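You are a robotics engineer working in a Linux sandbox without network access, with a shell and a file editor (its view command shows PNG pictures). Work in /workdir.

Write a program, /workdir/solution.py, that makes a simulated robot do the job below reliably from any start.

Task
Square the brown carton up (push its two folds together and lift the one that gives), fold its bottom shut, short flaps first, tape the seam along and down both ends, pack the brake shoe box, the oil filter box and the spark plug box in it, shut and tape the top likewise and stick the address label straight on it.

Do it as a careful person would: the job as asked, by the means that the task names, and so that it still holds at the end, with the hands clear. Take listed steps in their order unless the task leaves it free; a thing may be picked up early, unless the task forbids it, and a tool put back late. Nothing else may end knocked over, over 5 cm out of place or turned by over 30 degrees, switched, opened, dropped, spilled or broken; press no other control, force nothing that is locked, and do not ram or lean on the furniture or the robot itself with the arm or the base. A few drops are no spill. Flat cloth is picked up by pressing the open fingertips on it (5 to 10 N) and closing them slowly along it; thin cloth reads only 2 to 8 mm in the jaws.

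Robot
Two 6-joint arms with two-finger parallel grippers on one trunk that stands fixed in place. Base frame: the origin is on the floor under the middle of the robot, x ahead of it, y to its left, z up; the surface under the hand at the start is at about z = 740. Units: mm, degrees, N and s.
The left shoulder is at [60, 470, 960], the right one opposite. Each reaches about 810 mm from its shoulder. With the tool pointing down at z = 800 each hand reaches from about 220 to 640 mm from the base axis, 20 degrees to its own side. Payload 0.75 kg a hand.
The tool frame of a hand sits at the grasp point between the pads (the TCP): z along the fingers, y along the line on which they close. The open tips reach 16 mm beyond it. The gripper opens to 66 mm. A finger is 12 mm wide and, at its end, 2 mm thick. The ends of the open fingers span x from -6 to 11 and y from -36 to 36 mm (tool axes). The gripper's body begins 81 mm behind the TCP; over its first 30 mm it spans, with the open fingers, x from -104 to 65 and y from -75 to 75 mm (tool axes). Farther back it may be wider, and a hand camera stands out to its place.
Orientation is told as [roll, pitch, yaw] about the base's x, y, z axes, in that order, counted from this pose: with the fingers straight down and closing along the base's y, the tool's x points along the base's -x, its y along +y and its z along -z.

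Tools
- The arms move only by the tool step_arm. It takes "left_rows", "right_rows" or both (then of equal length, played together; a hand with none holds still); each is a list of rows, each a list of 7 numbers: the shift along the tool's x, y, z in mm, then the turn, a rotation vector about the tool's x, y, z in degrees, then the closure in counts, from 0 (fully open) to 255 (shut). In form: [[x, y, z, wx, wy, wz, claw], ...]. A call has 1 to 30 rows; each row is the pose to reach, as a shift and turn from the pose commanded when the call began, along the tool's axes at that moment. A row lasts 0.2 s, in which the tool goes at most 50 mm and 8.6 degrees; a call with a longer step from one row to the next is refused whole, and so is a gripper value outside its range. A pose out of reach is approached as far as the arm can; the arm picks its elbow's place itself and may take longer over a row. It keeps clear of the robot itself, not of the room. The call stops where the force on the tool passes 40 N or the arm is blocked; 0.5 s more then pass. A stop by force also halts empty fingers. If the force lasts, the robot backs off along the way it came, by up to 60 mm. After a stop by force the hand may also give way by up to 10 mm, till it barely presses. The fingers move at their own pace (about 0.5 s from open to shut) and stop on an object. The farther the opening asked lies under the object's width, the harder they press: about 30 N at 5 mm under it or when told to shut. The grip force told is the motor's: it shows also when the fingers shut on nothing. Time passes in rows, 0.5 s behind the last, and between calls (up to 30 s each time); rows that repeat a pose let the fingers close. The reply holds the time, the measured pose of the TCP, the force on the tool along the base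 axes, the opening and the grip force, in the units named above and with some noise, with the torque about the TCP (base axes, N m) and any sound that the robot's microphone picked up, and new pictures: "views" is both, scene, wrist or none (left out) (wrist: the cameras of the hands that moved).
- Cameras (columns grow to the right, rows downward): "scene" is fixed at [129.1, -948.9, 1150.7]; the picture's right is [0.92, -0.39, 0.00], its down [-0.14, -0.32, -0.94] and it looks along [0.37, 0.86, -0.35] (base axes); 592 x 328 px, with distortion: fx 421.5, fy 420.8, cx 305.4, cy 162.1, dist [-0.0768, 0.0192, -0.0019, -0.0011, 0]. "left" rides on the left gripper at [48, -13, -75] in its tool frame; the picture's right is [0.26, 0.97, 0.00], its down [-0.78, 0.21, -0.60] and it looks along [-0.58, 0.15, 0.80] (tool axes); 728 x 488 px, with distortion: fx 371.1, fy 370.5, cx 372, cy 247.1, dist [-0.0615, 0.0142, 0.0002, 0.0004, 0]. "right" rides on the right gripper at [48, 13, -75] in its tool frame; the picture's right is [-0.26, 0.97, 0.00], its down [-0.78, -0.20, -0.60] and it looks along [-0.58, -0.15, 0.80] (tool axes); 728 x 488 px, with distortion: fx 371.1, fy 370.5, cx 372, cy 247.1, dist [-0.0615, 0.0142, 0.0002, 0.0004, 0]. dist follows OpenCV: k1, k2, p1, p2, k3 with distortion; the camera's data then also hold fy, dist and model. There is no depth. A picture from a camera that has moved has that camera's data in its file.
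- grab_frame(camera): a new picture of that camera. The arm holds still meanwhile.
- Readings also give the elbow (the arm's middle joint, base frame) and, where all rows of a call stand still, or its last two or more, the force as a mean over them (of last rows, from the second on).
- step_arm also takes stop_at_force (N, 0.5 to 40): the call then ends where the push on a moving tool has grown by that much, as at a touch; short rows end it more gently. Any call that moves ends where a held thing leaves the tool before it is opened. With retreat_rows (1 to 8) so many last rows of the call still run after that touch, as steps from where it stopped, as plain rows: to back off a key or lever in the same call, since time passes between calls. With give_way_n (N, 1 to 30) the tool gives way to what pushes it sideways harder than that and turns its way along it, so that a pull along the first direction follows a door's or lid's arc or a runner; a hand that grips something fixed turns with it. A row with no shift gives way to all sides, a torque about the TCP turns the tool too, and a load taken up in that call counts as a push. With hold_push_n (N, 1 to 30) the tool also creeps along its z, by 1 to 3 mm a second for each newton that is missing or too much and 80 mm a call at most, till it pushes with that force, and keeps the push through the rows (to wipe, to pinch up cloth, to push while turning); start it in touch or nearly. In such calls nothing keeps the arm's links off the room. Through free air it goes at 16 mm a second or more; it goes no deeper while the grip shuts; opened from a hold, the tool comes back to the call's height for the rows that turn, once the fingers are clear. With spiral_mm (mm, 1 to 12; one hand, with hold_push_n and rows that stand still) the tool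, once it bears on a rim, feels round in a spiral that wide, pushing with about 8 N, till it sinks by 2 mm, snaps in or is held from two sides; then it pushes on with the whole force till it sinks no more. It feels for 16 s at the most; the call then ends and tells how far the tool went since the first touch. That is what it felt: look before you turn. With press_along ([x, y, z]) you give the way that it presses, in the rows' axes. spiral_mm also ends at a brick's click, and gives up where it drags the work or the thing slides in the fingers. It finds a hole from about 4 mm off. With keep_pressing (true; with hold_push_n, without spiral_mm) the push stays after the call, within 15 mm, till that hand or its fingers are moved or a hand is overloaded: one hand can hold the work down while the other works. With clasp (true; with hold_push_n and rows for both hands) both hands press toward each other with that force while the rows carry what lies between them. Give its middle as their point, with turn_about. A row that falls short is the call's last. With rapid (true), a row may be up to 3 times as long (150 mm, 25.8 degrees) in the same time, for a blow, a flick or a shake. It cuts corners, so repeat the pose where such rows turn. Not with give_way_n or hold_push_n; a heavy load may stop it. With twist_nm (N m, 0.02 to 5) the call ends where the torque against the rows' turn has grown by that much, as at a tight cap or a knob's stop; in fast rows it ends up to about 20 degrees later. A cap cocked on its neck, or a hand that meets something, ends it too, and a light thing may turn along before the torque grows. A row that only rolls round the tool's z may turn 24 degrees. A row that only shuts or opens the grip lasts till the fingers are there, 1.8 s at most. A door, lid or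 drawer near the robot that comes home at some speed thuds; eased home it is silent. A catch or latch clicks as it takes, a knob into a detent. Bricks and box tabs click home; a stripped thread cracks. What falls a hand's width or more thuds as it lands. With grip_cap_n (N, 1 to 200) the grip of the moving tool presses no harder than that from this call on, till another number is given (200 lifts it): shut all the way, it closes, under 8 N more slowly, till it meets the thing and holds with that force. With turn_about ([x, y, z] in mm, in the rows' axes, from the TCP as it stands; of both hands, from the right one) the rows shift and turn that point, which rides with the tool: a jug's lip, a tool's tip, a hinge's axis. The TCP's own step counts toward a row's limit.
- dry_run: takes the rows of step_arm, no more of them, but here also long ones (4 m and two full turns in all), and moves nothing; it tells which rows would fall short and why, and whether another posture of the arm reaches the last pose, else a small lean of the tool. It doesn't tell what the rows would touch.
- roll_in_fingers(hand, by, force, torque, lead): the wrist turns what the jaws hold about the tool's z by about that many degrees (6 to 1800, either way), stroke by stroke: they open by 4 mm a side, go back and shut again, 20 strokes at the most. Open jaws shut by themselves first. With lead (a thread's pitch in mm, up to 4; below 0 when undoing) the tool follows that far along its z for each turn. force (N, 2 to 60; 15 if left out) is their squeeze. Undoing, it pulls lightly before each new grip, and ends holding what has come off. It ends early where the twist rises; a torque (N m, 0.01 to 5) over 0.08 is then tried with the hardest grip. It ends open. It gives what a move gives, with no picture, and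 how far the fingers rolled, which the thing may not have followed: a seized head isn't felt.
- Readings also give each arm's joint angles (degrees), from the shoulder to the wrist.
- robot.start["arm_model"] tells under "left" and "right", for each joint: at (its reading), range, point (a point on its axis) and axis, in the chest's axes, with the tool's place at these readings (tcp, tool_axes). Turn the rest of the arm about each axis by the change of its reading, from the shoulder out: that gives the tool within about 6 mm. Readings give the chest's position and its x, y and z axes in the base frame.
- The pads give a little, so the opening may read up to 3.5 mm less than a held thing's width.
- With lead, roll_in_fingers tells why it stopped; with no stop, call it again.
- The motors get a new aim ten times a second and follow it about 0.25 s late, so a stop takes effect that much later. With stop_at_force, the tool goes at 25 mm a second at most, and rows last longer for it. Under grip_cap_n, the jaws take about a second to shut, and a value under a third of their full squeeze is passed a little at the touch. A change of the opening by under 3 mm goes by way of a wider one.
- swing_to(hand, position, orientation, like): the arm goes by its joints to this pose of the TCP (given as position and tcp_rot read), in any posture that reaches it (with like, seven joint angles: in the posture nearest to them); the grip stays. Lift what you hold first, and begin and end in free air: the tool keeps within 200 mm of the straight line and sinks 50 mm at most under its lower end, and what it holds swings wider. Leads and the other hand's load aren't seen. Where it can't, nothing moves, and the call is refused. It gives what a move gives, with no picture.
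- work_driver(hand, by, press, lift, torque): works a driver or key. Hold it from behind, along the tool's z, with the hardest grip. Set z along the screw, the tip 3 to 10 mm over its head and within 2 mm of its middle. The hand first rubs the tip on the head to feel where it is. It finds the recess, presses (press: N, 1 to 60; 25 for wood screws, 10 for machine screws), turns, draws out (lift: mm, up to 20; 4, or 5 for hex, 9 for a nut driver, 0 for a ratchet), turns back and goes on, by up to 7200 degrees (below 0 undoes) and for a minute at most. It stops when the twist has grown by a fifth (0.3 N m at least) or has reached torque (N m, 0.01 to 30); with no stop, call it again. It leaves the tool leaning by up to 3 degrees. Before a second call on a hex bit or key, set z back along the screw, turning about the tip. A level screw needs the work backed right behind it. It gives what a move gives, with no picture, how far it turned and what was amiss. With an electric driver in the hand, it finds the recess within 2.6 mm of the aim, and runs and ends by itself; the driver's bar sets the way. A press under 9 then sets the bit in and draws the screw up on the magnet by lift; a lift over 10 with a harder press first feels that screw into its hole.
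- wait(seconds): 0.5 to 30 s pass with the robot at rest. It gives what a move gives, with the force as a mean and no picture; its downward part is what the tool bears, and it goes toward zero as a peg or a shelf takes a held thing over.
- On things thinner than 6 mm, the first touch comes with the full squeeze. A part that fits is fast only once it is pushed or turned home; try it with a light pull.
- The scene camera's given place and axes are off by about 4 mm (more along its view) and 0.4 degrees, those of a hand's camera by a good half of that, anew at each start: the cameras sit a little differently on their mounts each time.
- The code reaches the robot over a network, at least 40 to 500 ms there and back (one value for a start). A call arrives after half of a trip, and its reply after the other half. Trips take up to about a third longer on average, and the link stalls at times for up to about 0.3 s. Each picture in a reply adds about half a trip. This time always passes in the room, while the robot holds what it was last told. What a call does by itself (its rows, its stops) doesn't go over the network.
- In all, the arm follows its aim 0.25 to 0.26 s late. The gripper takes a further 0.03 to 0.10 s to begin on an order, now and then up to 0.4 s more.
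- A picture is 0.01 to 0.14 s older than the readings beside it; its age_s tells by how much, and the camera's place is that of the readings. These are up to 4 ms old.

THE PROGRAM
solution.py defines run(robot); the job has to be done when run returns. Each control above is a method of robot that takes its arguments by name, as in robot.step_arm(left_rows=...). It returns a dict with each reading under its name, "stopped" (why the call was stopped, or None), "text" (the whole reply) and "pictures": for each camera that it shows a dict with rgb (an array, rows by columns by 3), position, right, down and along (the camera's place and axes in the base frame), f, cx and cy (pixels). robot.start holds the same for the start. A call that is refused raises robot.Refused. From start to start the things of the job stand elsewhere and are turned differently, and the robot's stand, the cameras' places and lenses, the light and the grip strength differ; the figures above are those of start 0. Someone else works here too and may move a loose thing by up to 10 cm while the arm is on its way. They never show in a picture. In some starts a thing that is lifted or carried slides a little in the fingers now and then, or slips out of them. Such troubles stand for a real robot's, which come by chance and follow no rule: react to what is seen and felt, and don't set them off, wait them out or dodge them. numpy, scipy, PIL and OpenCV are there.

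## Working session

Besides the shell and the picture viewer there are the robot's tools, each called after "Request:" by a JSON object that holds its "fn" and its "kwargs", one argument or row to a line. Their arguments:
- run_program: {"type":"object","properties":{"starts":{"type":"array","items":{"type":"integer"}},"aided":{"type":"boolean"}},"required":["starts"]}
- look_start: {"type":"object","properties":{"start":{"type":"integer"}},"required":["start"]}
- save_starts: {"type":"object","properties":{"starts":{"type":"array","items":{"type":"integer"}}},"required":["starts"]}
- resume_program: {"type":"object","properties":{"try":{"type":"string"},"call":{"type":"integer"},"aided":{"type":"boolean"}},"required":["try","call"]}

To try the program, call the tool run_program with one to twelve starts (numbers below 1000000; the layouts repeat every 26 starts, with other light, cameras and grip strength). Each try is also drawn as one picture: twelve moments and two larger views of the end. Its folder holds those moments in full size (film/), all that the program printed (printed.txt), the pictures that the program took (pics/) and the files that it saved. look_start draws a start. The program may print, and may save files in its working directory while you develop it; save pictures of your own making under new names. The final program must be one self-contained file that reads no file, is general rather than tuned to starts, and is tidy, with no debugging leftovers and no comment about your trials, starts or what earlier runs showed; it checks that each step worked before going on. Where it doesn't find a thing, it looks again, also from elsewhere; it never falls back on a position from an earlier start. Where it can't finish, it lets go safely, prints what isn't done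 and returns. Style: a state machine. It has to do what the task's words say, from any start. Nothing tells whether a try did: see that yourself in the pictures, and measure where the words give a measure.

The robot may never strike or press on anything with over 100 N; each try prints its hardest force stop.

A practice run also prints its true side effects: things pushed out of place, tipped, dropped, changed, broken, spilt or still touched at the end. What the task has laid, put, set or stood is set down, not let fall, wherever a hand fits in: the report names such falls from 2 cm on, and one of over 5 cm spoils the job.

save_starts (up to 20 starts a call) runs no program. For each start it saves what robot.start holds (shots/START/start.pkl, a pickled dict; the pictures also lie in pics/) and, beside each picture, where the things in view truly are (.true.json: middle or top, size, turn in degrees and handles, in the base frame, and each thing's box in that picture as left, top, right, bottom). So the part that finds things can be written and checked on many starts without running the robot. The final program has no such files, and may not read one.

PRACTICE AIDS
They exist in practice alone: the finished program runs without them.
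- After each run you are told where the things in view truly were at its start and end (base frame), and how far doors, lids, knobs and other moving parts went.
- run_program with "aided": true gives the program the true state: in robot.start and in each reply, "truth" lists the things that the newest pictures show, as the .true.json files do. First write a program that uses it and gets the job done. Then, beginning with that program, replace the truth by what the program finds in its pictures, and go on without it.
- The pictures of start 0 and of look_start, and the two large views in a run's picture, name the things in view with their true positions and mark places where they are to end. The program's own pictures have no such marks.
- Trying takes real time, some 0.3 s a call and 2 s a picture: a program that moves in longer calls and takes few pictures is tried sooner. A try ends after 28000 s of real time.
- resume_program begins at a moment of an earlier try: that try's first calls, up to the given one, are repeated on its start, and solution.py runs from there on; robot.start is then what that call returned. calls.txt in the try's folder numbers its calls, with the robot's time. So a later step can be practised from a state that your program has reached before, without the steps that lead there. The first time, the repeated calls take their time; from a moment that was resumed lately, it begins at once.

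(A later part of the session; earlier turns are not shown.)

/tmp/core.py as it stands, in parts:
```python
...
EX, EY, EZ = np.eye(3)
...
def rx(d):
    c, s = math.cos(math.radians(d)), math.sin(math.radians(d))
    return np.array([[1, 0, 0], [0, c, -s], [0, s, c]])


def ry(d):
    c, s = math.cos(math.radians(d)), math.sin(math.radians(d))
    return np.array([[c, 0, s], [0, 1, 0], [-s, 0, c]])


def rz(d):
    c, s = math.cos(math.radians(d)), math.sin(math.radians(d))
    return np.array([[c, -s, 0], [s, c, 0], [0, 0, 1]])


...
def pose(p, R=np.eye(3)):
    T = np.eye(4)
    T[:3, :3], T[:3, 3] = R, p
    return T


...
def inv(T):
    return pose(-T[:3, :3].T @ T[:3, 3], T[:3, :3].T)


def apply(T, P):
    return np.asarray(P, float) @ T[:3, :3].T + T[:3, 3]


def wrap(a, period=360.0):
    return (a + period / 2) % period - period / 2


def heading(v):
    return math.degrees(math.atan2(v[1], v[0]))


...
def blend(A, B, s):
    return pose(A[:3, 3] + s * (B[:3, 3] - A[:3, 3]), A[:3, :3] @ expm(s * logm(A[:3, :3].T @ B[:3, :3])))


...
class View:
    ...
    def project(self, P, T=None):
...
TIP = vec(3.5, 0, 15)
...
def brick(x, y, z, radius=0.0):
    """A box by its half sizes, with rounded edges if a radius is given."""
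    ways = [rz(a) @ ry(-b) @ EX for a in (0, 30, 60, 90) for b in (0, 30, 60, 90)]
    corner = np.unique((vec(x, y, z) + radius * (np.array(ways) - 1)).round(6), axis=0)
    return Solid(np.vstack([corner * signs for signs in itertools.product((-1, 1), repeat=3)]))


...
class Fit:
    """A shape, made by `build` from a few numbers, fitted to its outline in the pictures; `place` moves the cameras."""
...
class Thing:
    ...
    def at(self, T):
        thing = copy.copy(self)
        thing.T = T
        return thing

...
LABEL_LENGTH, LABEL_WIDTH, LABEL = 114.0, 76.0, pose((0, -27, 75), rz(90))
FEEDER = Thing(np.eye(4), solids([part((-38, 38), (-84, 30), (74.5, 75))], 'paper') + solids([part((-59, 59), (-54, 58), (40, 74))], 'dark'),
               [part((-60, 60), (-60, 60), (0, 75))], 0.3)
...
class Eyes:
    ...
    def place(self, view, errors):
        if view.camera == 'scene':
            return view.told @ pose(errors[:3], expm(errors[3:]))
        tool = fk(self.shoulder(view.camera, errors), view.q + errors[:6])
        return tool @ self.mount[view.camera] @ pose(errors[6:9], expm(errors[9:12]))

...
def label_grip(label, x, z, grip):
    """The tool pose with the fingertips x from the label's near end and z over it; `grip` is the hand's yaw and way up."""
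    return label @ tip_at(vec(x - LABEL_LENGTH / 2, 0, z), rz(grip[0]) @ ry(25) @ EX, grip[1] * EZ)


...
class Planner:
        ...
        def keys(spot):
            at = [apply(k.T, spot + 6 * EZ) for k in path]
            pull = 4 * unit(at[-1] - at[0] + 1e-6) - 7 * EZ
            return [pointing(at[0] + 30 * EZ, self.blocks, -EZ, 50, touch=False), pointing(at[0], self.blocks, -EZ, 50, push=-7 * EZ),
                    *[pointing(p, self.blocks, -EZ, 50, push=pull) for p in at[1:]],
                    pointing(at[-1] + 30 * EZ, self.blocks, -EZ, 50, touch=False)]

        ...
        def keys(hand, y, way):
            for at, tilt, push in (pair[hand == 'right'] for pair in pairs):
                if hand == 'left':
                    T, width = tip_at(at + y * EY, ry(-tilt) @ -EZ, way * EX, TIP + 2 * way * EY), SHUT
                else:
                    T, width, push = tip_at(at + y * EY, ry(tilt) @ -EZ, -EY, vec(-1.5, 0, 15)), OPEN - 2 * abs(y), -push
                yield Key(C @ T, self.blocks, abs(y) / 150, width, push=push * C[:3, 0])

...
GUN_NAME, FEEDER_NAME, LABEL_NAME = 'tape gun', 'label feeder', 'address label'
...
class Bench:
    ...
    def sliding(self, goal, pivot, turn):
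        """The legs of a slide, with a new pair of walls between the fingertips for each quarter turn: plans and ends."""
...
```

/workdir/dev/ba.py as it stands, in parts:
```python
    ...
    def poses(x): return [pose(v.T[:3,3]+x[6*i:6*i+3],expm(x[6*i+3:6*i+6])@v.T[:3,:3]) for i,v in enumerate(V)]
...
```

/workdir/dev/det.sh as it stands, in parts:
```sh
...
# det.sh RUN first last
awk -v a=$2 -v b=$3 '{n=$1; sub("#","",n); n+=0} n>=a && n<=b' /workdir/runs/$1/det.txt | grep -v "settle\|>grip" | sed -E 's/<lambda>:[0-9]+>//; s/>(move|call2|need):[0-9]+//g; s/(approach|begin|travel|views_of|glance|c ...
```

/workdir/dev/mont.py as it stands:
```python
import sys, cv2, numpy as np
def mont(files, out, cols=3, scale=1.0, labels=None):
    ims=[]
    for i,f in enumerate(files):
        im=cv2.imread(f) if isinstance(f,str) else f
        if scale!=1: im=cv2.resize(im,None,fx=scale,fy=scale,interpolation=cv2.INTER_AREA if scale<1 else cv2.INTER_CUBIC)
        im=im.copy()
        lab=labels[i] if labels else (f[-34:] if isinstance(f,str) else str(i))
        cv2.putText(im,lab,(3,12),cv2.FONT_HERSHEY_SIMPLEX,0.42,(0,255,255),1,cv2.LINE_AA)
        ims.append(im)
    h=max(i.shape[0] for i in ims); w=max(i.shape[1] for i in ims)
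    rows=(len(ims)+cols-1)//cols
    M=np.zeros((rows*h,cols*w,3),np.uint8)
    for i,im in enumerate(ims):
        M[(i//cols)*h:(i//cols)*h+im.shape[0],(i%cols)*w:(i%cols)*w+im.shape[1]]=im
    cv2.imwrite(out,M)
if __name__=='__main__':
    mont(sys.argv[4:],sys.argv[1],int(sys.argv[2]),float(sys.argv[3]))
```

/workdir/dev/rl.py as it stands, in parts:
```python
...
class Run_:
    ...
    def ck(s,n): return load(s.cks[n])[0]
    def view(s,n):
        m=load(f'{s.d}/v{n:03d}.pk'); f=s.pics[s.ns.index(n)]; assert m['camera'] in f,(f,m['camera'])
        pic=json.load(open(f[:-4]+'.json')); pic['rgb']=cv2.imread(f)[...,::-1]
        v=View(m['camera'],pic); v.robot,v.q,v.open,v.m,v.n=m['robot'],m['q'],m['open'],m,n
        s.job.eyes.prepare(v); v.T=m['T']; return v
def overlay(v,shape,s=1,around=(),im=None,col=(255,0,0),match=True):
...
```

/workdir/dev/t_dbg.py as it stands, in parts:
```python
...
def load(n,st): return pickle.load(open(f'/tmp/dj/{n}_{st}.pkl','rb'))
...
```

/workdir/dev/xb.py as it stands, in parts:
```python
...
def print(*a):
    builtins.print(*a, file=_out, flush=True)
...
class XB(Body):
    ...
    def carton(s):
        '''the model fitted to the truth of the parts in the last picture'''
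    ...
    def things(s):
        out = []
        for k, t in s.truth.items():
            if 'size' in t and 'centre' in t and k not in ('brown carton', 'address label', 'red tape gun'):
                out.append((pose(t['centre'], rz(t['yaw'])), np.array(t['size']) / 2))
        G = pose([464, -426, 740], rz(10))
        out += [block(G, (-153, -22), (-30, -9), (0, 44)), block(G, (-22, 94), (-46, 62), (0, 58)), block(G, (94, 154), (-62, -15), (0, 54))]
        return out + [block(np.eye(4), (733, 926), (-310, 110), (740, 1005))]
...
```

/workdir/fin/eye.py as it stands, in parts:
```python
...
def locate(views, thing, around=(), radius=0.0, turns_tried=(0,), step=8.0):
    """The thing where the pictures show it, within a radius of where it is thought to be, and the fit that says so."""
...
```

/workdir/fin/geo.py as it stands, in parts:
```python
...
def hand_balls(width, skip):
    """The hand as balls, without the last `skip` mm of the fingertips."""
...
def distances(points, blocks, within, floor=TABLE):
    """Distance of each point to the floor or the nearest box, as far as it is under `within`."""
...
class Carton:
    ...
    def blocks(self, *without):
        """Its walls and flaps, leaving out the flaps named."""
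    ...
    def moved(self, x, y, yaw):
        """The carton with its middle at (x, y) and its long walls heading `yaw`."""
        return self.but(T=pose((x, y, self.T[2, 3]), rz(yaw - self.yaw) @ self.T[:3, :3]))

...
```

View /workdir/view/a.png

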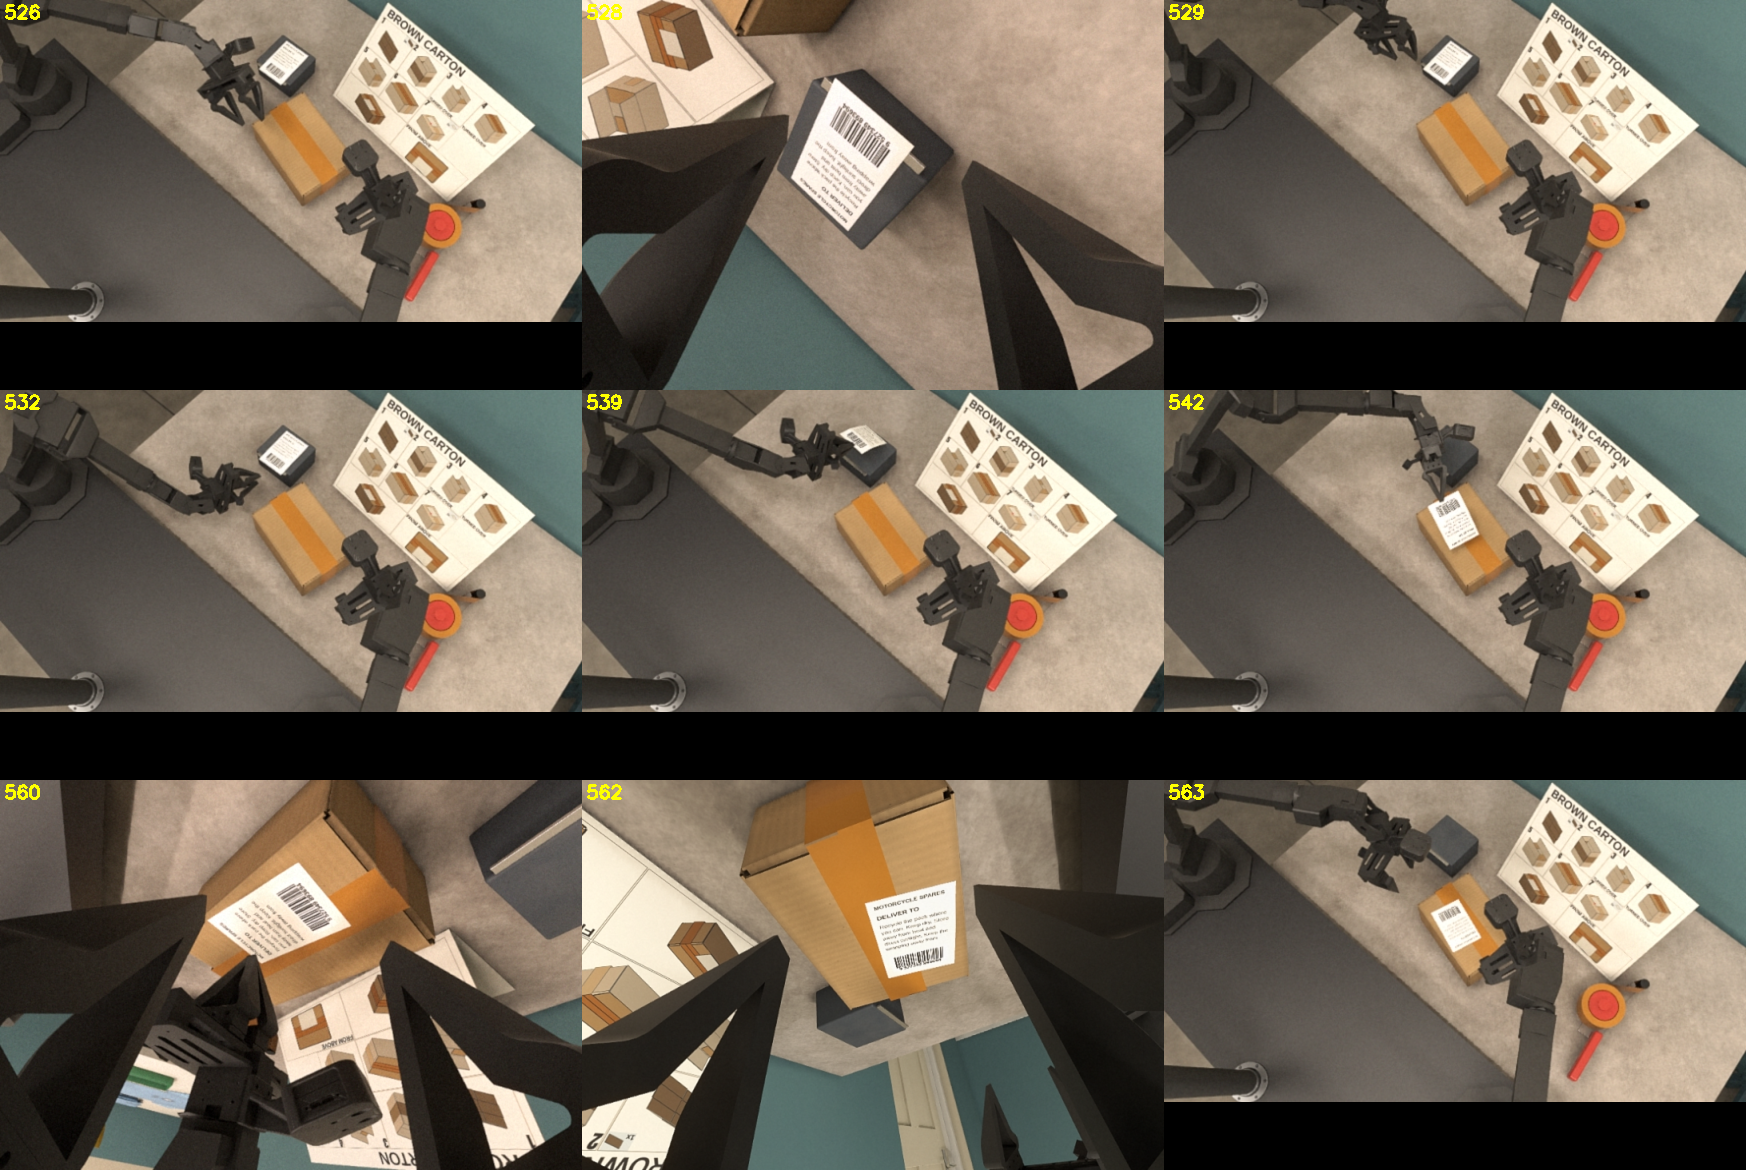

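```bash
cd /workdir/dev; grep -h -i "goal" ../shots/0/pics/*.true.json | head -3; python3 - <<'EOF'
import json
d=json.load(open('/workdir/shots/0/pics/000_scene.true.json'))
print([ (t['name'],t) for t in (d if isinstance(d,list) else d['things']) if 'label' in t['name']])
print(d.keys() if isinstance(d,dict) else '')
EOF
grep -h "label " ../runs/0[56]*/out.txt | grep shift | cut -c1-100
```

```text
[('address label', {'name': 'address label', 'centre': [529.0, 9.0, 815.0], 'size': [76.0, 114.0, 0.0], 'yaw': -81.0, 'tilt': 0, 'foot_top_z': [814.0, 816.0], 'box': [279, 133, 331, 148]}), ('label feeder', {'name': 'label feeder', 'centre': [555.0, 13.0, 777.0], 'size': [120.0, 118.0, 75.0], 'yaw': -81.0, 'tilt': 0, 'foot_top_z': [740.0, 815.0], 'box': [284, 131, 345, 176]})]
dict_keys(['time_s', 'things'])
  #539 label 0.00 n0 shift [0. 0.] 0.0
  #563 label 0.61 n140 shift [14.6  1.6] -6.2
```

```bash
cd /workdir/dev; cat ../fin/per.py | sed -n 1,243p | grep -n "^def \|^class \|    def " ; sed -n '/^def locate/,/^def strayed/p' ../fin/eye.py; sed -n '/^def refine/,/^def /p' ../fin/per.py | head -60; ls ../runs/060_start11/v6* ../runs/060_start11/v59* ../runs/060_start11/v58* ../runs/060_start5/v5* | xargs -n1 basename | tr '\n' ' '; grep -E '== ' ../runs/060_start11/out.txt | tail -3;  grep -E '== ' ../runs/060_start5/out.txt | tail -3
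```

```text
3:def ramp(x, a, b):
7:class Colours(dict):
12:    def __init__(self, rgb, grey=None):
24:    def __missing__(self, name):
41:def sample(image, px):
47:class Solid:
50:    def __init__(self, corners):
58:    def entry(self, T, eye, rays):
66:    def rim(self, eye, spacing):
81:def brick(x, y, z, radius=0.0):
88:def prism(outline, low, high):
92:def drum(x, y, radius, low, high):
96:def solids(blocks, colour=None):
100:def outline(view, shape, around, spacing):
124:class Match:
127:    def __init__(self, view, shape, around, reach, spacing):
158:    def misses(self, frames, camera=None):
165:def unit_rows(a):
169:def frames_of(shape):
173:def descend(misses, x, doubt, scale, rounds=2, extra=None):
184:class Fit:
187:    def __init__(self, views, build, doubt, around=(), reaches=(14, 8, 5, 3), spacing=5.0, start=None, place=None):
197:            def misses(x):
208:def shifted(T, x):
213:def hunt(views, build, radius, turns_tried, around=(), step=8.0):
232:def thickest(views, colour, level, size, barred=()):
def locate(views, thing, around=(), radius=0.0, turns_tried=(0,), step=8.0):
    """The thing where the pictures show it, within a radius of where it is thought to be, and the fit that says so."""
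    def shapes(start):
        return lambda x: start.at(shifted(start.T, x)).shape()

    if radius:
        thing = thing.at(shifted(thing.T, hunt(views, shapes(thing), radius, turns_tried, around, step)))
    fit = Fit(views, shapes(thing), [20, 20, 10], around, spacing=4.0)
    return thing.at(shifted(thing.T, fit.x)), fit


def strayed(views, thing, around):
v589.pk v591.pk v592.pk v519.pk v521.pk v522.pk #557 t1545 cpu183 == check_tape
#562 t1556 cpu185 == label
#592 t1668 cpu201 == finish
#485 t1300 cpu158 == check_tape
#490 t1309 cpu160 == label
#522 t1406 cpu171 == finishls: cannot access '../runs/060_start11/v6*': No such file or directory
```

```bash
cd /workdir/dev; sed -n 95,243p ../fin/per.py
```

```text
def solids(blocks, colour=None):
    return [(T, brick(*half), colour) for T, half in blocks]


def outline(view, shape, around, spacing):
    """The visible outline of a shape: each point's solid, its place on that, and place and outward way in the room."""
    eye = view.T[:3, 3]
    spacing = max(spacing, 3 * np.linalg.norm(shape[0][0][:3, 3] - eye) / view.K[0, 0])
    rims = [solid.rim(apply(inv(T), eye), spacing) if colour else (np.zeros((0, 3)),) * 2 for T, solid, colour in shape]
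    part = np.repeat(np.arange(len(shape)), [len(r[0]) for r in rims])
    local = np.vstack([r[0] for r in rims])
    world = np.vstack([apply(s[0], r[0]) for s, r in zip(shape, rims)])
    out = np.vstack([r[1] @ s[0][:3, :3].T for s, r in zip(shape, rims)])
    depth = (world - eye) @ view.T[:3, 2]
    keep = (depth > 30) & (world[:, 2] > TABLE - 2)
    pixel = depth[:, None] / view.K[0, 0]
    colours = np.array([str(s[2]) for s in shape])[part]
    for T, solid, colour in shape:
        for gap in (1.5, 4.5):
            met = solid.entry(T, eye, world + gap * pixel * out - eye)
            keep &= (met > 1) & ((colours != colour) & bool(colour) | np.isinf(met))
    part, local, world, out, pixel = part[keep], local[keep], world[keep], out[keep], pixel[keep]
    keep = np.ones(len(part), bool)
    for T, solid, _ in around + view.robot:
        keep &= solid.entry(T, eye, world + 2 * pixel * out - eye) > 1
    return part[keep], local[keep], world[keep], (out * pixel)[keep]


class Match:
    """Where a picture shows the outline of a shape, looked for within `reach` pixels of where it is expected."""

    def __init__(self, view, shape, around, reach, spacing):
        part, local, world, out = outline(view, shape, around, spacing)
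        px = view.project(world)
        keep = view.shows(px)
        part, local, px, world, out = part[keep], local[keep], px[keep], world[keep], out[keep]
        self.view, self.expected, self.part = view, len(px), part
        if not len(px):
            return
        way = view.project(world + out) - px
        along = view.project(world + np.cross(out, unit_rows(world - view.T[:3, 3]))) - px
        normal = unit_rows(along[:, ::-1] * (1, -1))
        normal *= np.sign((normal * way).sum(1))[:, None]
        steps = np.arange(-reach - 4, reach + 5)
        line = px[:, None] + steps[None, :, None] * normal[:, None]
        like = np.zeros(line.shape[:2])
        for colour in {shape[i][2] for i in part}:
            mine = np.array([shape[i][2] == colour for i in part])
            like[mine] = sample(view.colours[colour], line[mine])
        rgb, free = sample(view.colours.smooth, line), sample(view.free, line)
        slope = np.linalg.norm(rgb[:, 2:] - rgb[:, :-2], axis=-1)
        drop = (like[:, :-8] + like[:, 1:-7] + like[:, 2:-6] - like[:, 6:-2] - like[:, 7:-1] - like[:, 8:]) / 3
        peak = (slope[:, 3:-3] >= slope[:, 2:-4]) & (slope[:, 3:-3] > slope[:, 4:-2]) & (slope[:, 3:-3] > 9)
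        good = peak & (drop > 0.35) & (free[:, :-8] * free[:, 4:-4] * free[:, 8:] > 0.9)
        score = good * drop ** 2 * np.sqrt(slope[:, 3:-3]) / (1 + (steps[4:-4] / reach) ** 2)
        found = np.flatnonzero(score.max(1) > 0)
        best = score[found].argmax(1)
        a, b, c = (slope[found, best + k] for k in (2, 3, 4))
        shift = steps[best + 4] + (a - c) / (2 * (a - 2 * b + c))
        self.part, self.local, self.normal = part[found], local[found], normal[found]
        self.px = px[found] + shift[:, None] * self.normal

    def misses(self, frames, camera=None):
        """How many pixels the picture's outline lies outside the shape's, given the frames of its solids."""
        F = frames[self.part]
        world = np.einsum('nij,nj->ni', F[:, :3, :3], self.local) + F[:, :3, 3]
        return ((self.px - self.view.project(world, camera)) * self.normal).sum(1)


def unit_rows(a):
    return a / (np.linalg.norm(a, axis=-1, keepdims=True) + 1e-9)


def frames_of(shape):
    return np.array([s[0] for s in shape])


def descend(misses, x, doubt, scale, rounds=2, extra=None):
    """Robust Gauss-Newton steps; `doubt` is how far each unknown is expected to lie from zero."""
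    for _ in range(rounds):
        r = misses(x)
        J = np.column_stack([(misses(x + 0.01 * e) - r) / 0.01 for e in np.eye(len(x))])
        weight = 0.3 / (scale ** 2 + r ** 2)
        H = J.T @ (J * weight[:, None]) + np.diag(1 / doubt ** 2)
        x = x - np.linalg.solve(H, J.T @ (r * weight) + x / doubt ** 2)
    return x, np.sqrt(np.diag(np.linalg.inv(H)))


class Fit:
    """A shape, made by `build` from a few numbers, fitted to its outline in the pictures; `place` moves the cameras."""

    def __init__(self, views, build, doubt, around=(), reaches=(14, 8, 5, 3), spacing=5.0, start=None, place=None):
        self.x, self.error = np.zeros(len(doubt)) if start is None else start, np.array(doubt, float)
        self.support, self.count, self.expected = 0.0, 0, 0
        for reach in reaches:
            shape = build(self.x)
            tried = [Match(view, shape, list(around), max(3, round(reach * view.keen)), spacing) for view in views]
            matches, self.expected = [m for m in tried if len(m.part)], sum(m.expected for m in tried)
            if not matches:
                return

            def misses(x):
                frames = frames_of(build(x))
                return np.concatenate([m.misses(frames, place(m.view, x) if place else None) for m in matches])

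            self.x, self.error = descend(misses, self.x, np.array(doubt, float), max(1.0, reach / 4))
            for view in views if place else ():
                view.T = place(view, self.x)
        self.count = int((np.abs(misses(self.x)) < 2.5).sum())
        self.support = self.count / self.expected


def shifted(T, x):
    """A pose moved over the table by x[0], x[1] and turned by x[2] degrees."""
    return pose(T[:3, 3] + (x[0], x[1], 0), rz(x[2]) @ T[:3, :3])


def hunt(views, build, radius, turns_tried, around=(), step=8.0):
    """The shift and turn at which a shape's outline agrees best with the colours in the pictures."""
    axis = np.arange(-(radius // step), radius // step + 1) * step
    shifts = np.array([(x, y, 0) for x in axis for y in axis if math.hypot(x, y) <= radius + step / 2])
    best = (-np.inf, np.zeros(3))
    for turn in turns_tried:
        shape, score = build(vec(0, 0, turn)), np.zeros(len(shifts))
        for view in views:
            part, _, world, out = outline(view, shape, list(around), 2 * step)
            for colour in {shape[i][2] for i in part}:
                mine = np.array([shape[i][2] == colour for i in part])
                inner, outer = (view.project(world[mine] + side * step * unit_rows(out[mine]) + shifts[:, None]) for side in (-0.8, 0.8))
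                like, free = view.colours[colour], view.free
                score += ((sample(like, inner) - sample(like, outer)) * sample(free, outer)).sum(1)
        if score.max() > best[0]:
            best = (score.max(), vec(*shifts[score.argmax(), :2], turn))
    return best[1]


def thickest(views, colour, level, size, barred=()):
    """The place (x, y) on a level where the pictures show most of a colour within a square of that size."""
    grid = np.stack(np.meshgrid(np.arange(100, 900, 4.0), np.arange(-850, 650, 4.0), [level], indexing='ij'), -1)[:, :, 0]
    seen, total = 1.0, 0.0
    for view in views:
        px, ray = view.project(grid), unit_rows(grid - view.T[:3, 3])
        weight = sample(view.free, px) * (ray @ view.T[:3, 2] > 0.3) * ray[..., 2] ** 2
        seen, total = seen + 3 * weight, total + weight * sample(view.colours[colour], px)
    share = cv2.blur(total / seen, (round(size / 4),) * 2)
    for point, radius in barred:
        share[np.linalg.norm(grid[..., :2] - point[:2], axis=-1) < radius] = 0
    return grid.reshape(-1, 3)[share.argmax(), :2]
```

```bash
cd /workdir/dev; cat > t_tmp.py <<'EOF'
from rl import *
def held_label(T, x):
    F = T @ pose(x[:3], rz(x[3]) @ rx(x[4]) @ ry(25 + x[5])) @ pose(-17 * EX)
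    shape = []
    for _ in range(4):
        shape.append((F @ pose(14.25 * EX), PIECE, 'paper'))
        F = F @ pose(28.5 * EX, ry(6 + x[6]))
    return shape
PIECE=brick(14.3,38,0.25)
R=Run_('061_start36'); v=R.view(542); J=R.ck(550); place=J.label_place
tool=v.m['tool']['left'][0]; tip=apply(tool,TIP)
T=pose(tip,place[:3,:3]); print(J.label_grip, heading(place[:3,0]), J.carton.yaw, (inv(place)@tool)[:3], (inv(place)@label_grip(place,17,100,J.label_grip))[:3])
f=Fit([v],lambda x:held_label(T,x),[5,5,3,8,3,8,5],spacing=4.0); print(f.x,f.error,f.support,f.count)
im=overlay(v,held_label(T,f.x),4); c=v.project(tip[None])[0]*4
cv2.imwrite('/workdir/view/a.png',im[max(int(c[1])-200,0):int(c[1])+400,int(c[0])-300:int(c[0])+400])
EOF
python3 t_tmp.py
```

```text
(-15, -1) -104.24920861982555 -104.31756492730975 [[ -0.3  -0.4   0.9 -51.5]
 [ -1.    0.1  -0.2   7. ]
 [  0.   -0.9  -0.4 107.6]] [[ -0.3  -0.4   0.9 -52.2]
 [ -1.    0.1  -0.2   6.9]
 [  0.   -0.9  -0.4 106.3]]
[ 1.9  4.4  0.2 -2.3  0.1 -0.   0.2] [4.3 1.9 2.9 4.1 2.9 7.6 4.5] 0.59375 19
```

View /workdir/view/a.png

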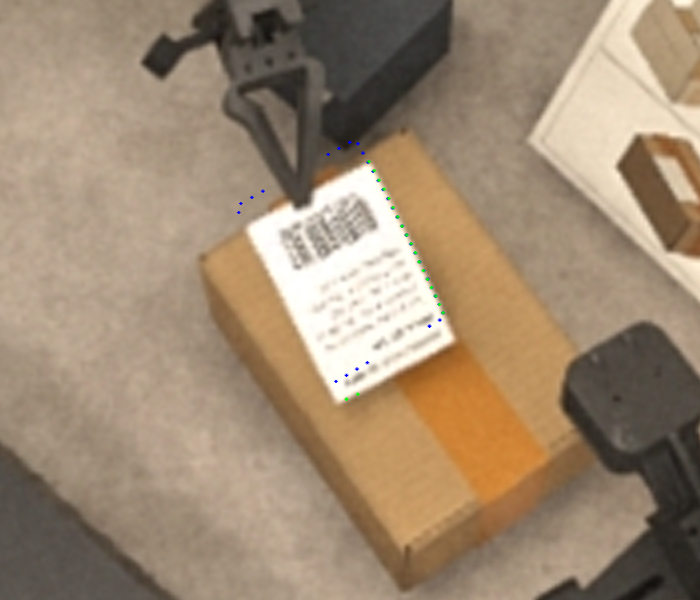

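```bash
cd /workdir/dev; for r in 060_start11 060_start5; do echo $r; grep -E 'label:' ../runs/$r/det.txt | sed -E 's/<lambda>:[0-9]+>//; s/>call2:[0-9]+//' | cut -c1-150 | grep -B3 -A1 -m1 grip; done; cat > t_tmp.py <<'EOF'
from rl import *
for name,ck,n in (('061_start36',539,528),('060_start11',592,None),('060_start5',522,None)):
    R=Run_(name); J=R.ck(ck); F=J.things[FEEDER_NAME].T
    tr={}
    for k in R.ns:
        m=load(f'{R.d}/v{k:03d}.pk')
        if 'label feeder' in m['truth']: tr=m['truth']['label feeder']
    print(name,F[:2,3],heading(F[:3,0]),tr['centre'],tr['yaw'], (F@LABEL)[:3,3], [k for k in R.ns if k>ck-45 and k<=ck])
R=Run_('061_start36'); v=R.view(528); J=R.ck(539)
im=overlay(v,J.things[FEEDER_NAME].shape(),2); cv2.imwrite('/workdir/view/a.png',im[100:700,350:1050])
EOF
python3 t_tmp.py
```

```text
060_start11
568 t1590 label:2320>begin:1739>travel:712 rows20   | l at[451. 218. 829.] lag[ 1.3 -0.3  1.6] p[0. 0. 0.] F[ 2. -0.  3.] w25.7
569 t1592 label:2321>move:660 rows4   | l at[474. 219. 815.] lag[-0.9  0.4  0.1] p[0. 0. 0.] F[-4.  3.  4.] w25.7
570 t1594 label:2323>move:660 rows8   | l at[505. 220. 814.] lag[-1.3  0.2 -1.1] p[0. 0. 0.] F[-5.  4.  3.] w25.7
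571 t1596 label:2324>grip:690>move:660 rows4   | l at[508. 219. 822.] lag[ 1.3 -0.3  6.9] p[0. 0. 0.] F[-10.   5.  11.] w0.0
572 t1601 label:2325>move:660 rows22   | l at[512. 219. 913.] lag[-0.   0.1 -1.7] p[0. 0. 0.] F[-2.  1. -5.] w0.0
060_start5
496 t1329 label:2322>settle:741 rows1   | l at[408. 176. 814.] lag[-0.   1.6 -1. ] p[0. 0. 0.] F[-2.  7.  4.] w25.9
497 t1330 label:2322>settle:741 rows1   | l at[408. 174. 815.] lag[0.6 0.1 0.2] p[0. 0. 0.] F[-0.  2. -4.] w25.9
498 t1332 label:2323>move:660 rows8   | l at[439. 178. 815.] lag[-1.  -0.8 -0.3] p[0. 0. 0.] F[-4.  5.  3.] w25.9
499 t1334 label:2324>grip:690>move:660 rows4   | l at[440. 178. 823.] lag[ 0.3 -1.4  7.6] p[0. 0. 0.] F[-11.   9.  12.] w0.2
500 t1339 label:2325>move:660 rows22   | l at[444. 180. 914.] lag[-0.7  0.5 -0.8] p[0. 0. 0.] F[-1.  1. -6.] w0.0
061_start36 [557.3  77.5] -86.6435256114131 [546.0, 84.0, 777.0] -91.0 [530.4  76.  815. ] [500, 510, 516, 518, 520, 521, 523, 525, 526, 528, 529, 532, 539]
060_start11 [573.8 220.5] -89.00442956861829 [571.0, 220.0, 777.0] -90.0 [546.8 220.  815. ] [551, 557, 559, 561, 562, 564, 565, 589, 591, 592]
060_start5 [505.8 188.6] -81.65791800822241 [507.0, 188.0, 777.0] -81.0 [479.1 184.7 815. ] [479, 485, 487, 489, 490, 492, 493, 519, 521, 522]
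```

View /workdir/view/a.png

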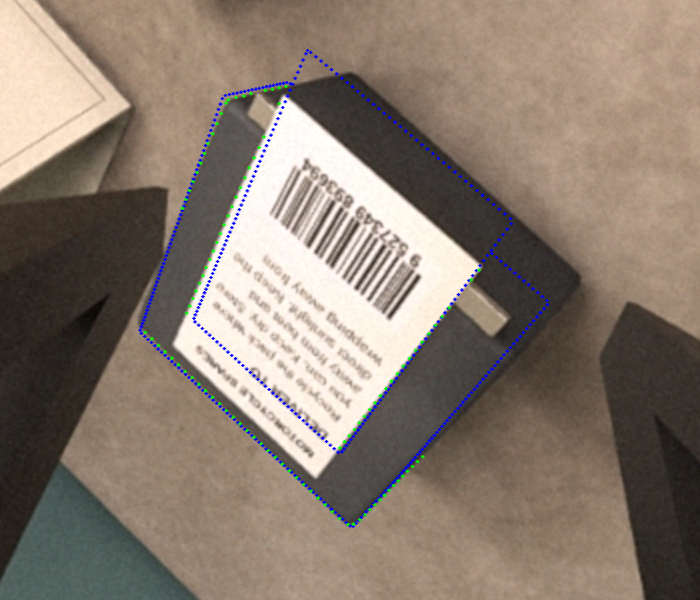

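```bash
cd /workdir/dev; cat > t_tmp.py <<'EOF'
from rl import *
ims=[]
for name,ck0,ck,n,tr in (('061_start36',526,539,528,(546+3.8,84-2.9,-91)),('060_start11',562,592,564,(571,220,-90)),('060_start5',490,522,492,(507-2,188-1,-81))):
    R=Run_(name); v=R.view(n); J=R.ck(ck0); F=J.things[FEEDER_NAME].T; print(F[:2,3],heading(F[:3,0]))
    th=FEEDER.at(pose((*tr[:2],740),rz(tr[2])))
    im=overlay(v,th.shape(),2); c=v.project(apply(th.T,(0,-10,60))[None])[0]*2
    ims.append(cv2.getRectSubPix(im,(560,560),(float(c[0]),float(c[1]))))
    t,f=locate([v],FEEDER.at(F)); print(t.T[:2,3],heading(t.T[:3,0]),f.support,f.count)
cv2.imwrite('/workdir/view/a.png',np.hstack(ims))
EOF
python3 t_tmp.py; grep -n "STRAYED\|label f" ../runs/061_start36/out.txt | head; grep -n -A16 "^def find_feeder" ../fin/eye.py
```

```text
[549.8  80.1] -90.1799015288607
[557.3  77.5] -86.6435256114131 0.4365482233502538 86
[573.3 220.6] -90.03296532742229
[573.8 220.5] -89.00442956861829 0.6491228070175439 111
[505.3 188.9] -81.6968494574245
[505.8 188.6] -81.65791800822241 0.588957055214724 96
7:  #50 STRAYED [392.  239.8] [402.7 162.2]
119:def find_feeder(views):
120-    middles = itertools.product((480, 620), (-60, 80, 220))
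121-    tries = [locate(views, FEEDER.at(pose((*middle, TABLE), rz(-90))), (), 100, range(-40, 41, 10)) for middle in middles]
122-    return max(tries, key=lambda found: found[1].count * found[1].support)
123-
124-
125-def find_line(views, middles, yaws, reach, judge, blocks=()):
126-    """The straight line on the table, as a frame with x across it, whose two sides `judge` likes best; and its score."""
127-    along, best = np.linspace(-reach, reach, 26), (None, -np.inf)
128-    for yaw in yaws:
129-        line, score = middles[:, None] + along[:, None] * rz(yaw)[:, 1], 0.0
130-        bare = distances(line, blocks, 30, -np.inf) > 20
131-        for view in views:
132-            near, far = (view.project(line + side * 5 * rz(yaw)[:, 0]) for side in (-1, 1))
133-            rise = np.log((sample(view.colours.light, far) + 0.01) / (sample(view.colours.light, near) + 0.01))
134-            grey = view.colours['paper'] * view.free
135-            score += judge(np.clip(rise / 0.15, -1, 1) * sample(grey, near) * bare, sample(grey, far), sample(view.free, far))
```

View /workdir/view/a.png

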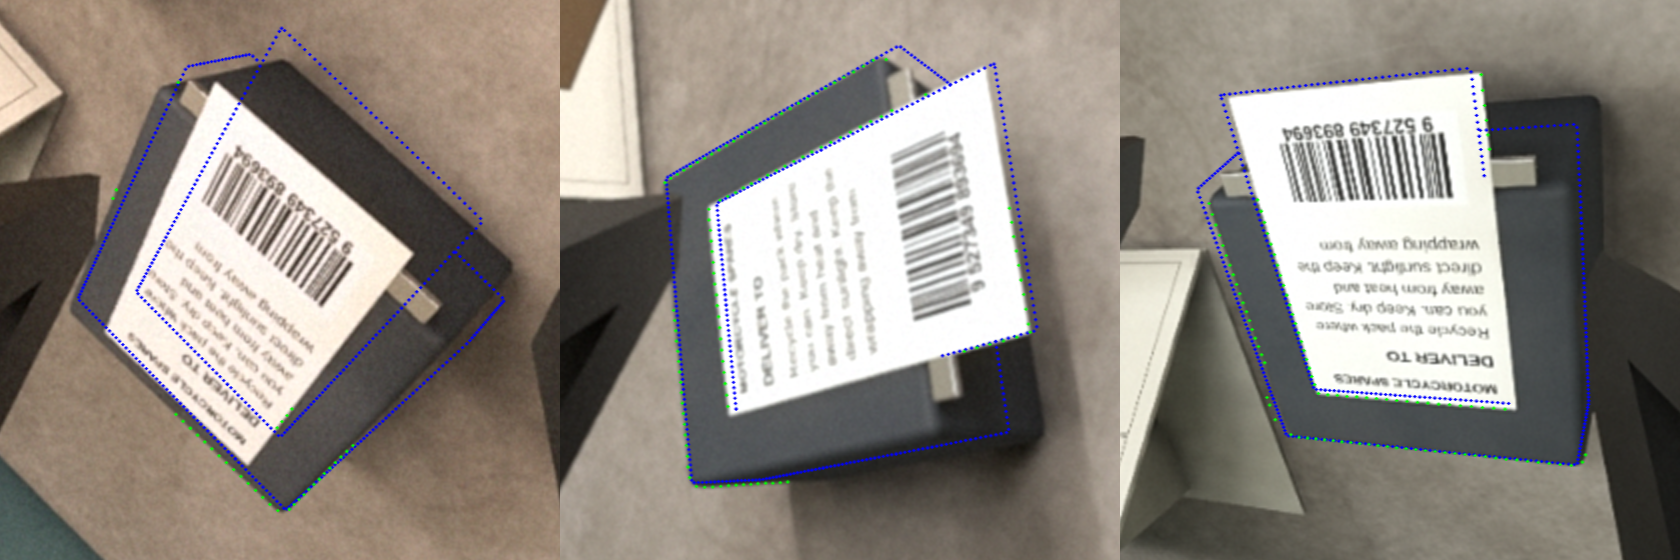

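```bash
cd /workdir/dev; cat > t_tmp.py <<'EOF'
from rl import *
for name in ('061_start36','061_start26','060_start11','060_start5','060_start10'):
    R=Run_(name); last=None; print(name)
    for k in R.ns:
        m=load(f'{R.d}/v{k:03d}.pk'); t=m['truth'].get('address label'); f=m['truth'].get('label feeder')
        if t:
            now=(t['centre'],t['yaw'])
            if now!=last: print('  ',k,'prev',prev if last else '',now,f and (f['centre'],f['yaw']), m['carton'] and (m['carton'].T[:2,3],round(m['carton'].yaw)))
            last=now; prev=k
EOF
python3 t_tmp.py
```

```text
061_start36
   5 prev  ([520.0, 83.0, 815.0], -90.0) ([546.0, 83.0, 777.0], -90.0) None
   452 prev 445 ([539.0, 80.0, 816.0], -88.0) ([548.0, 82.0, 777.0], -89.0) (array([ 380., -110.]), 45)
   539 prev 532 ([536.0, 81.0, 882.0], -92.0) ([546.0, 84.0, 777.0], -91.0) (array([ 396.3, -117.1]), -104)
   542 prev 539 ([371.0, -93.0, 915.0], 160.0) ([546.0, 84.0, 777.0], -91.0) (array([ 396.3, -117.1]), -104)
   560 prev 542 ([367.0, -101.0, 846.0], 160.0) ([546.0, 84.0, 777.0], -91.0) (array([ 396.3, -117.1]), -104)
061_start26
   5 prev  ([529.0, 9.0, 815.0], -81.0) ([555.0, 13.0, 777.0], -81.0) None
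060_start11
   5 prev  ([545.0, 220.0, 815.0], -90.0) ([571.0, 220.0, 777.0], -90.0) None
   589 prev 565 ([449.0, -80.0, 845.0], 165.0) ([571.0, 220.0, 777.0], -90.0) (array([415.3, -94.7]), -105)
060_start5
   5 prev  ([481.0, 185.0, 815.0], -81.0) ([507.0, 189.0, 777.0], -81.0) None
   519 prev 493 ([377.0, -80.0, 845.0], 165.0) ([507.0, 188.0, 777.0], -81.0) (array([ 392.5, -107. ]), -108)
060_start10
   5 prev  ([520.0, 83.0, 815.0], -90.0) ([546.0, 83.0, 777.0], -90.0) None
```

```bash
cd /workdir/dev; sed -n '/^443 /,/^453 /p' ../runs/061_start36/det.txt | sed -E 's/<lambda>:[0-9]+>//; s/>call2:[0-9]+//' | cut -c1-250; sed -n '/^class Room/,$p' ../fin/geo.py; grep -n "HAND_PARTS =" -A4 ../fin/geo.py; cat > t_tmp.py <<'EOF'
from rl import *
R=Run_('061_start36'); J=R.ck(442); k=J.carton; print(k.T[:2,3],k.yaw)
goal=k.moved(400,-110,-107); pivot=k.moved(380,-110,0)
legs=J.sliding(goal,pivot,wrap(goal.yaw-k.yaw)) or J.sliding(goal,pivot,wrap(goal.yaw-k.yaw)-360*np.sign(wrap(goal.yaw-k.yaw)))
B=J.things[LABEL_NAME].blocks()+J.things[FEEDER_NAME].blocks()
for plan,there in legs:
    print(there.T[:2,3],there.yaw)
    for h,run in plan.items():
        S=hand_balls(0,0); print(h,[round((distances(apply(blend(A,C,s),S[:,:3]),B,90,-1e9)-S[:,3]).min()) for A,C in zip(run.poses,run.poses[1:]) for s in (0,.5)])
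EOF
python3 t_tmp.py
```

```text
443 t1214 turn:2332>slide_to:1919>approach:1823>begin:1774>travel:716 rows10   | l at[410.  -8. 803.] lag[-0.5 -0.2  1.6] p[0. 0. 0.] F[-4.  4.  2.] w0.0
444 t1220 turn:2332>slide_to:1919>approach:1823>begin:1774>travel:716 rows28   | r at[ 326. -260.  802.] lag[-2.4  0.8  0.4] p[0. 0. 0.] F[-2. -1.  3.] w0.0
446 t1223 turn:2332>slide_to:1921>move:664 rows8   | l at[408. -21. 802.] lag[ 2.5  3.8 -0.1] p[-1.3 -4.3 -0. ] F[-4. 10.  3.] w0.0 | r at[ 333. -246.  801.] lag[-0.4 -3.1 -0.9] p[1.3 4.3 0. ] F[-5. -9.  8.] w0.0
447 t1227 turn:2332>slide_to:1922>move:664 rows15   | l at[464. -25. 799.] lag[ 2.2  3.7 -2.6] p[-3.1 -3.2 -0. ] F[-9. 14.  1.] w0.0 | r at[ 297. -192.  801.] lag[-2.2 -1.  -0.9] p[3.1 3.2 0. ] F[-4. -5. -0.] w0.0
448 t1230 turn:2332>slide_to:1924>move:664 rows9   | l at[473. -16. 800.] lag[-0.7 -0.1 -1.5] p[0. 0. 0.] F[ 12. -10.  -4.] w0.0 | r at[ 287. -203.  803.] lag[0.9 1.2 1.3] p[0. 0. 0.] F[ 2.  3. -4.] w0.0
449 t1237 turn:2332>slide_to:1919>approach:1823>begin:1774>travel:716 rows30   | l at[310. -40. 802.] lag[0.  1.8 0.4] p[0. 0. 0.] F[-2.  5.  4.] w0.0
450 t1242 turn:2332>slide_to:1919>approach:1823>begin:1774>travel:716 rows16   | r at[ 456. -128. 1050.] lag[-0.8 -0.3 28.5] p[0. 0. 0.] F[-2. -1.  2.] w0.0
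451 t1245 turn:2332>slide_to:1919>approach:1823>begin:1774>travel:716 rows15   | r at[ 451. -178.  802.] lag[ 1.2 -0.  -0.2] p[0. 0. 0.] F[-7. -2.  3.] w0.0
453 t1248 turn:2332>slide_to:1921>move:664 rows7   | l at[319. -55. 802.] lag[-3.6 -0.3  0.3] p[ 3.2 -3.2 -0. ] F[-8.  8.  5.] w0.0 | r at[ 438. -166.  802.] lag[ 0.9 -0.5  0.3] p[-3.2  3.2  0. ] F[ 4. -4. -3.] w0.0
class Room:
    """What one arm has to keep clear of."""

    def __init__(self, arm, blocks, width, held=()):
        self.arm, self.blocks = arm, list(blocks) + [ROBOT_STAND]
        self.balls = np.array([*hand_balls(width, 0), *held])

    def gap(self, q):
        T, P, _ = chain(self.arm.shoulder, q)
        points = np.vstack([apply(T, self.balls[:, :3]), P[2] + np.linspace(0, 1, 9)[:, None] * (P[3] - P[2])])
        return (distances(points, self.blocks, 70) - np.append(self.balls[:, 3], [38] * 9)).min()

    def way(self, start, goal, margin=18.0):
        """A clear path of joint angles, by two random trees that grow toward each other."""
        scale = vec(8, 8, 6, 3, 3.5, 1.5)
        ends = [(q, self.gap(q) - 2) for q in (start, goal)]

        def free(a, b):
            n = int(np.linalg.norm((b - a) * scale) / 14) + 1
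            for k in np.argsort(np.arange(1, n + 1) * 0.618 % 1) + 1:
                q = a + (b - a) * k / n
                need = min([margin] + [gap + 0.12 * np.linalg.norm((q - end) * scale) for end, gap in ends])
                if slack(q - self.arm.offset) < 0.6 or self.gap(q) < need:
                    return False
            return True

        def tidy(path):
            for _ in range(25):
                if len(path) > 2:
                    i, j = sorted(rng.choice(len(path), 2, replace=False))
                    if j > i + 1 and free(path[i], path[j]):
                        path = path[:i + 1] + path[j:]
            return path

        rng = np.random.default_rng(0)
        if free(start, goal):
            return [goal]
        trees = [[(start, None)], [(goal, None)]]
        for k in range(900):
            grown, other = trees[k % 2], trees[1 - k % 2]
            mix = start + rng.uniform(-0.1, 1.1) * (goal - start)
            aimed = mix + vec(0, -12, 0, 0, 0, 0) + rng.normal(0, 1, 6) * vec(12, 14, 16, 15, 15, 15) * (0.5 + k / 200)
            node = min(grown, key=lambda n: np.linalg.norm((n[0] - aimed) * scale))
            q = node[0] + (aimed - node[0]) * min(1, 110 / np.linalg.norm((aimed - node[0]) * scale))
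            if not free(node[0], q):
                continue
            grown.append((q, node))
            near = min(other, key=lambda n: np.linalg.norm((n[0] - q) * scale))
            if free(q, near[0]):
                halves = [[], []]
                for half, n in zip(halves, (grown[-1], near)):
                    while n is not None:
                        half.append(n[0])
                        n = n[1]
                return tidy(halves[k % 2][::-1] + halves[1 - k % 2])[1:]
        return None
9:HAND_PARTS = [((-38, 25), (-75, 75), (-104, -78)), ((25, 63), (-25, 25), (-97, -73)),
10-              ((-115, -38), (-25, 25), (-145, -98)), ((-35, 35), (-35, 35), (-230, -104))]
11-TIP = vec(3.5, 0, 15)
12-FINGER_ALONG, FINGER_THICK = [0, 15, 35, 55, 75, 93], [2, 7, 14, 24, 28, 28]
13-
[ 369.3 -134.3] 71.8733504737906
[ 380. -110.] 45.00000000000001
left [29, 30, 15, 15, 15, 5, 8, 9, 8, 8, 8, 11]
right [55, 55, 55, 55, 55, 55, 55, 55, 55, 55, 55, 55]
[ 380. -110.] -45.0
left [55, 55, 55, 55, 55, 55, 55, 48, 40, 27, 28, 30, 32, 24, 15, 5, 14, 9, 11, 11, 11, 14]
right [55, 55, 55, 55, 55, 55, 55, 55, 55, 55, 55, 55, 55, 55, 55, 55, 55, 55, 55, 55, 55, 55]
[ 400. -110.] -107.0
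left [55, 55, 55, 55, 55, 55, 55, 55, 55, 55, 37, 19, 18, 5, 14, 14, 14, 15]
right [55, 55, 55, 55, 55, 55, 55, 55, 55, 55, 55, 55, 55, 55, 55, 55, 55, 55]
```

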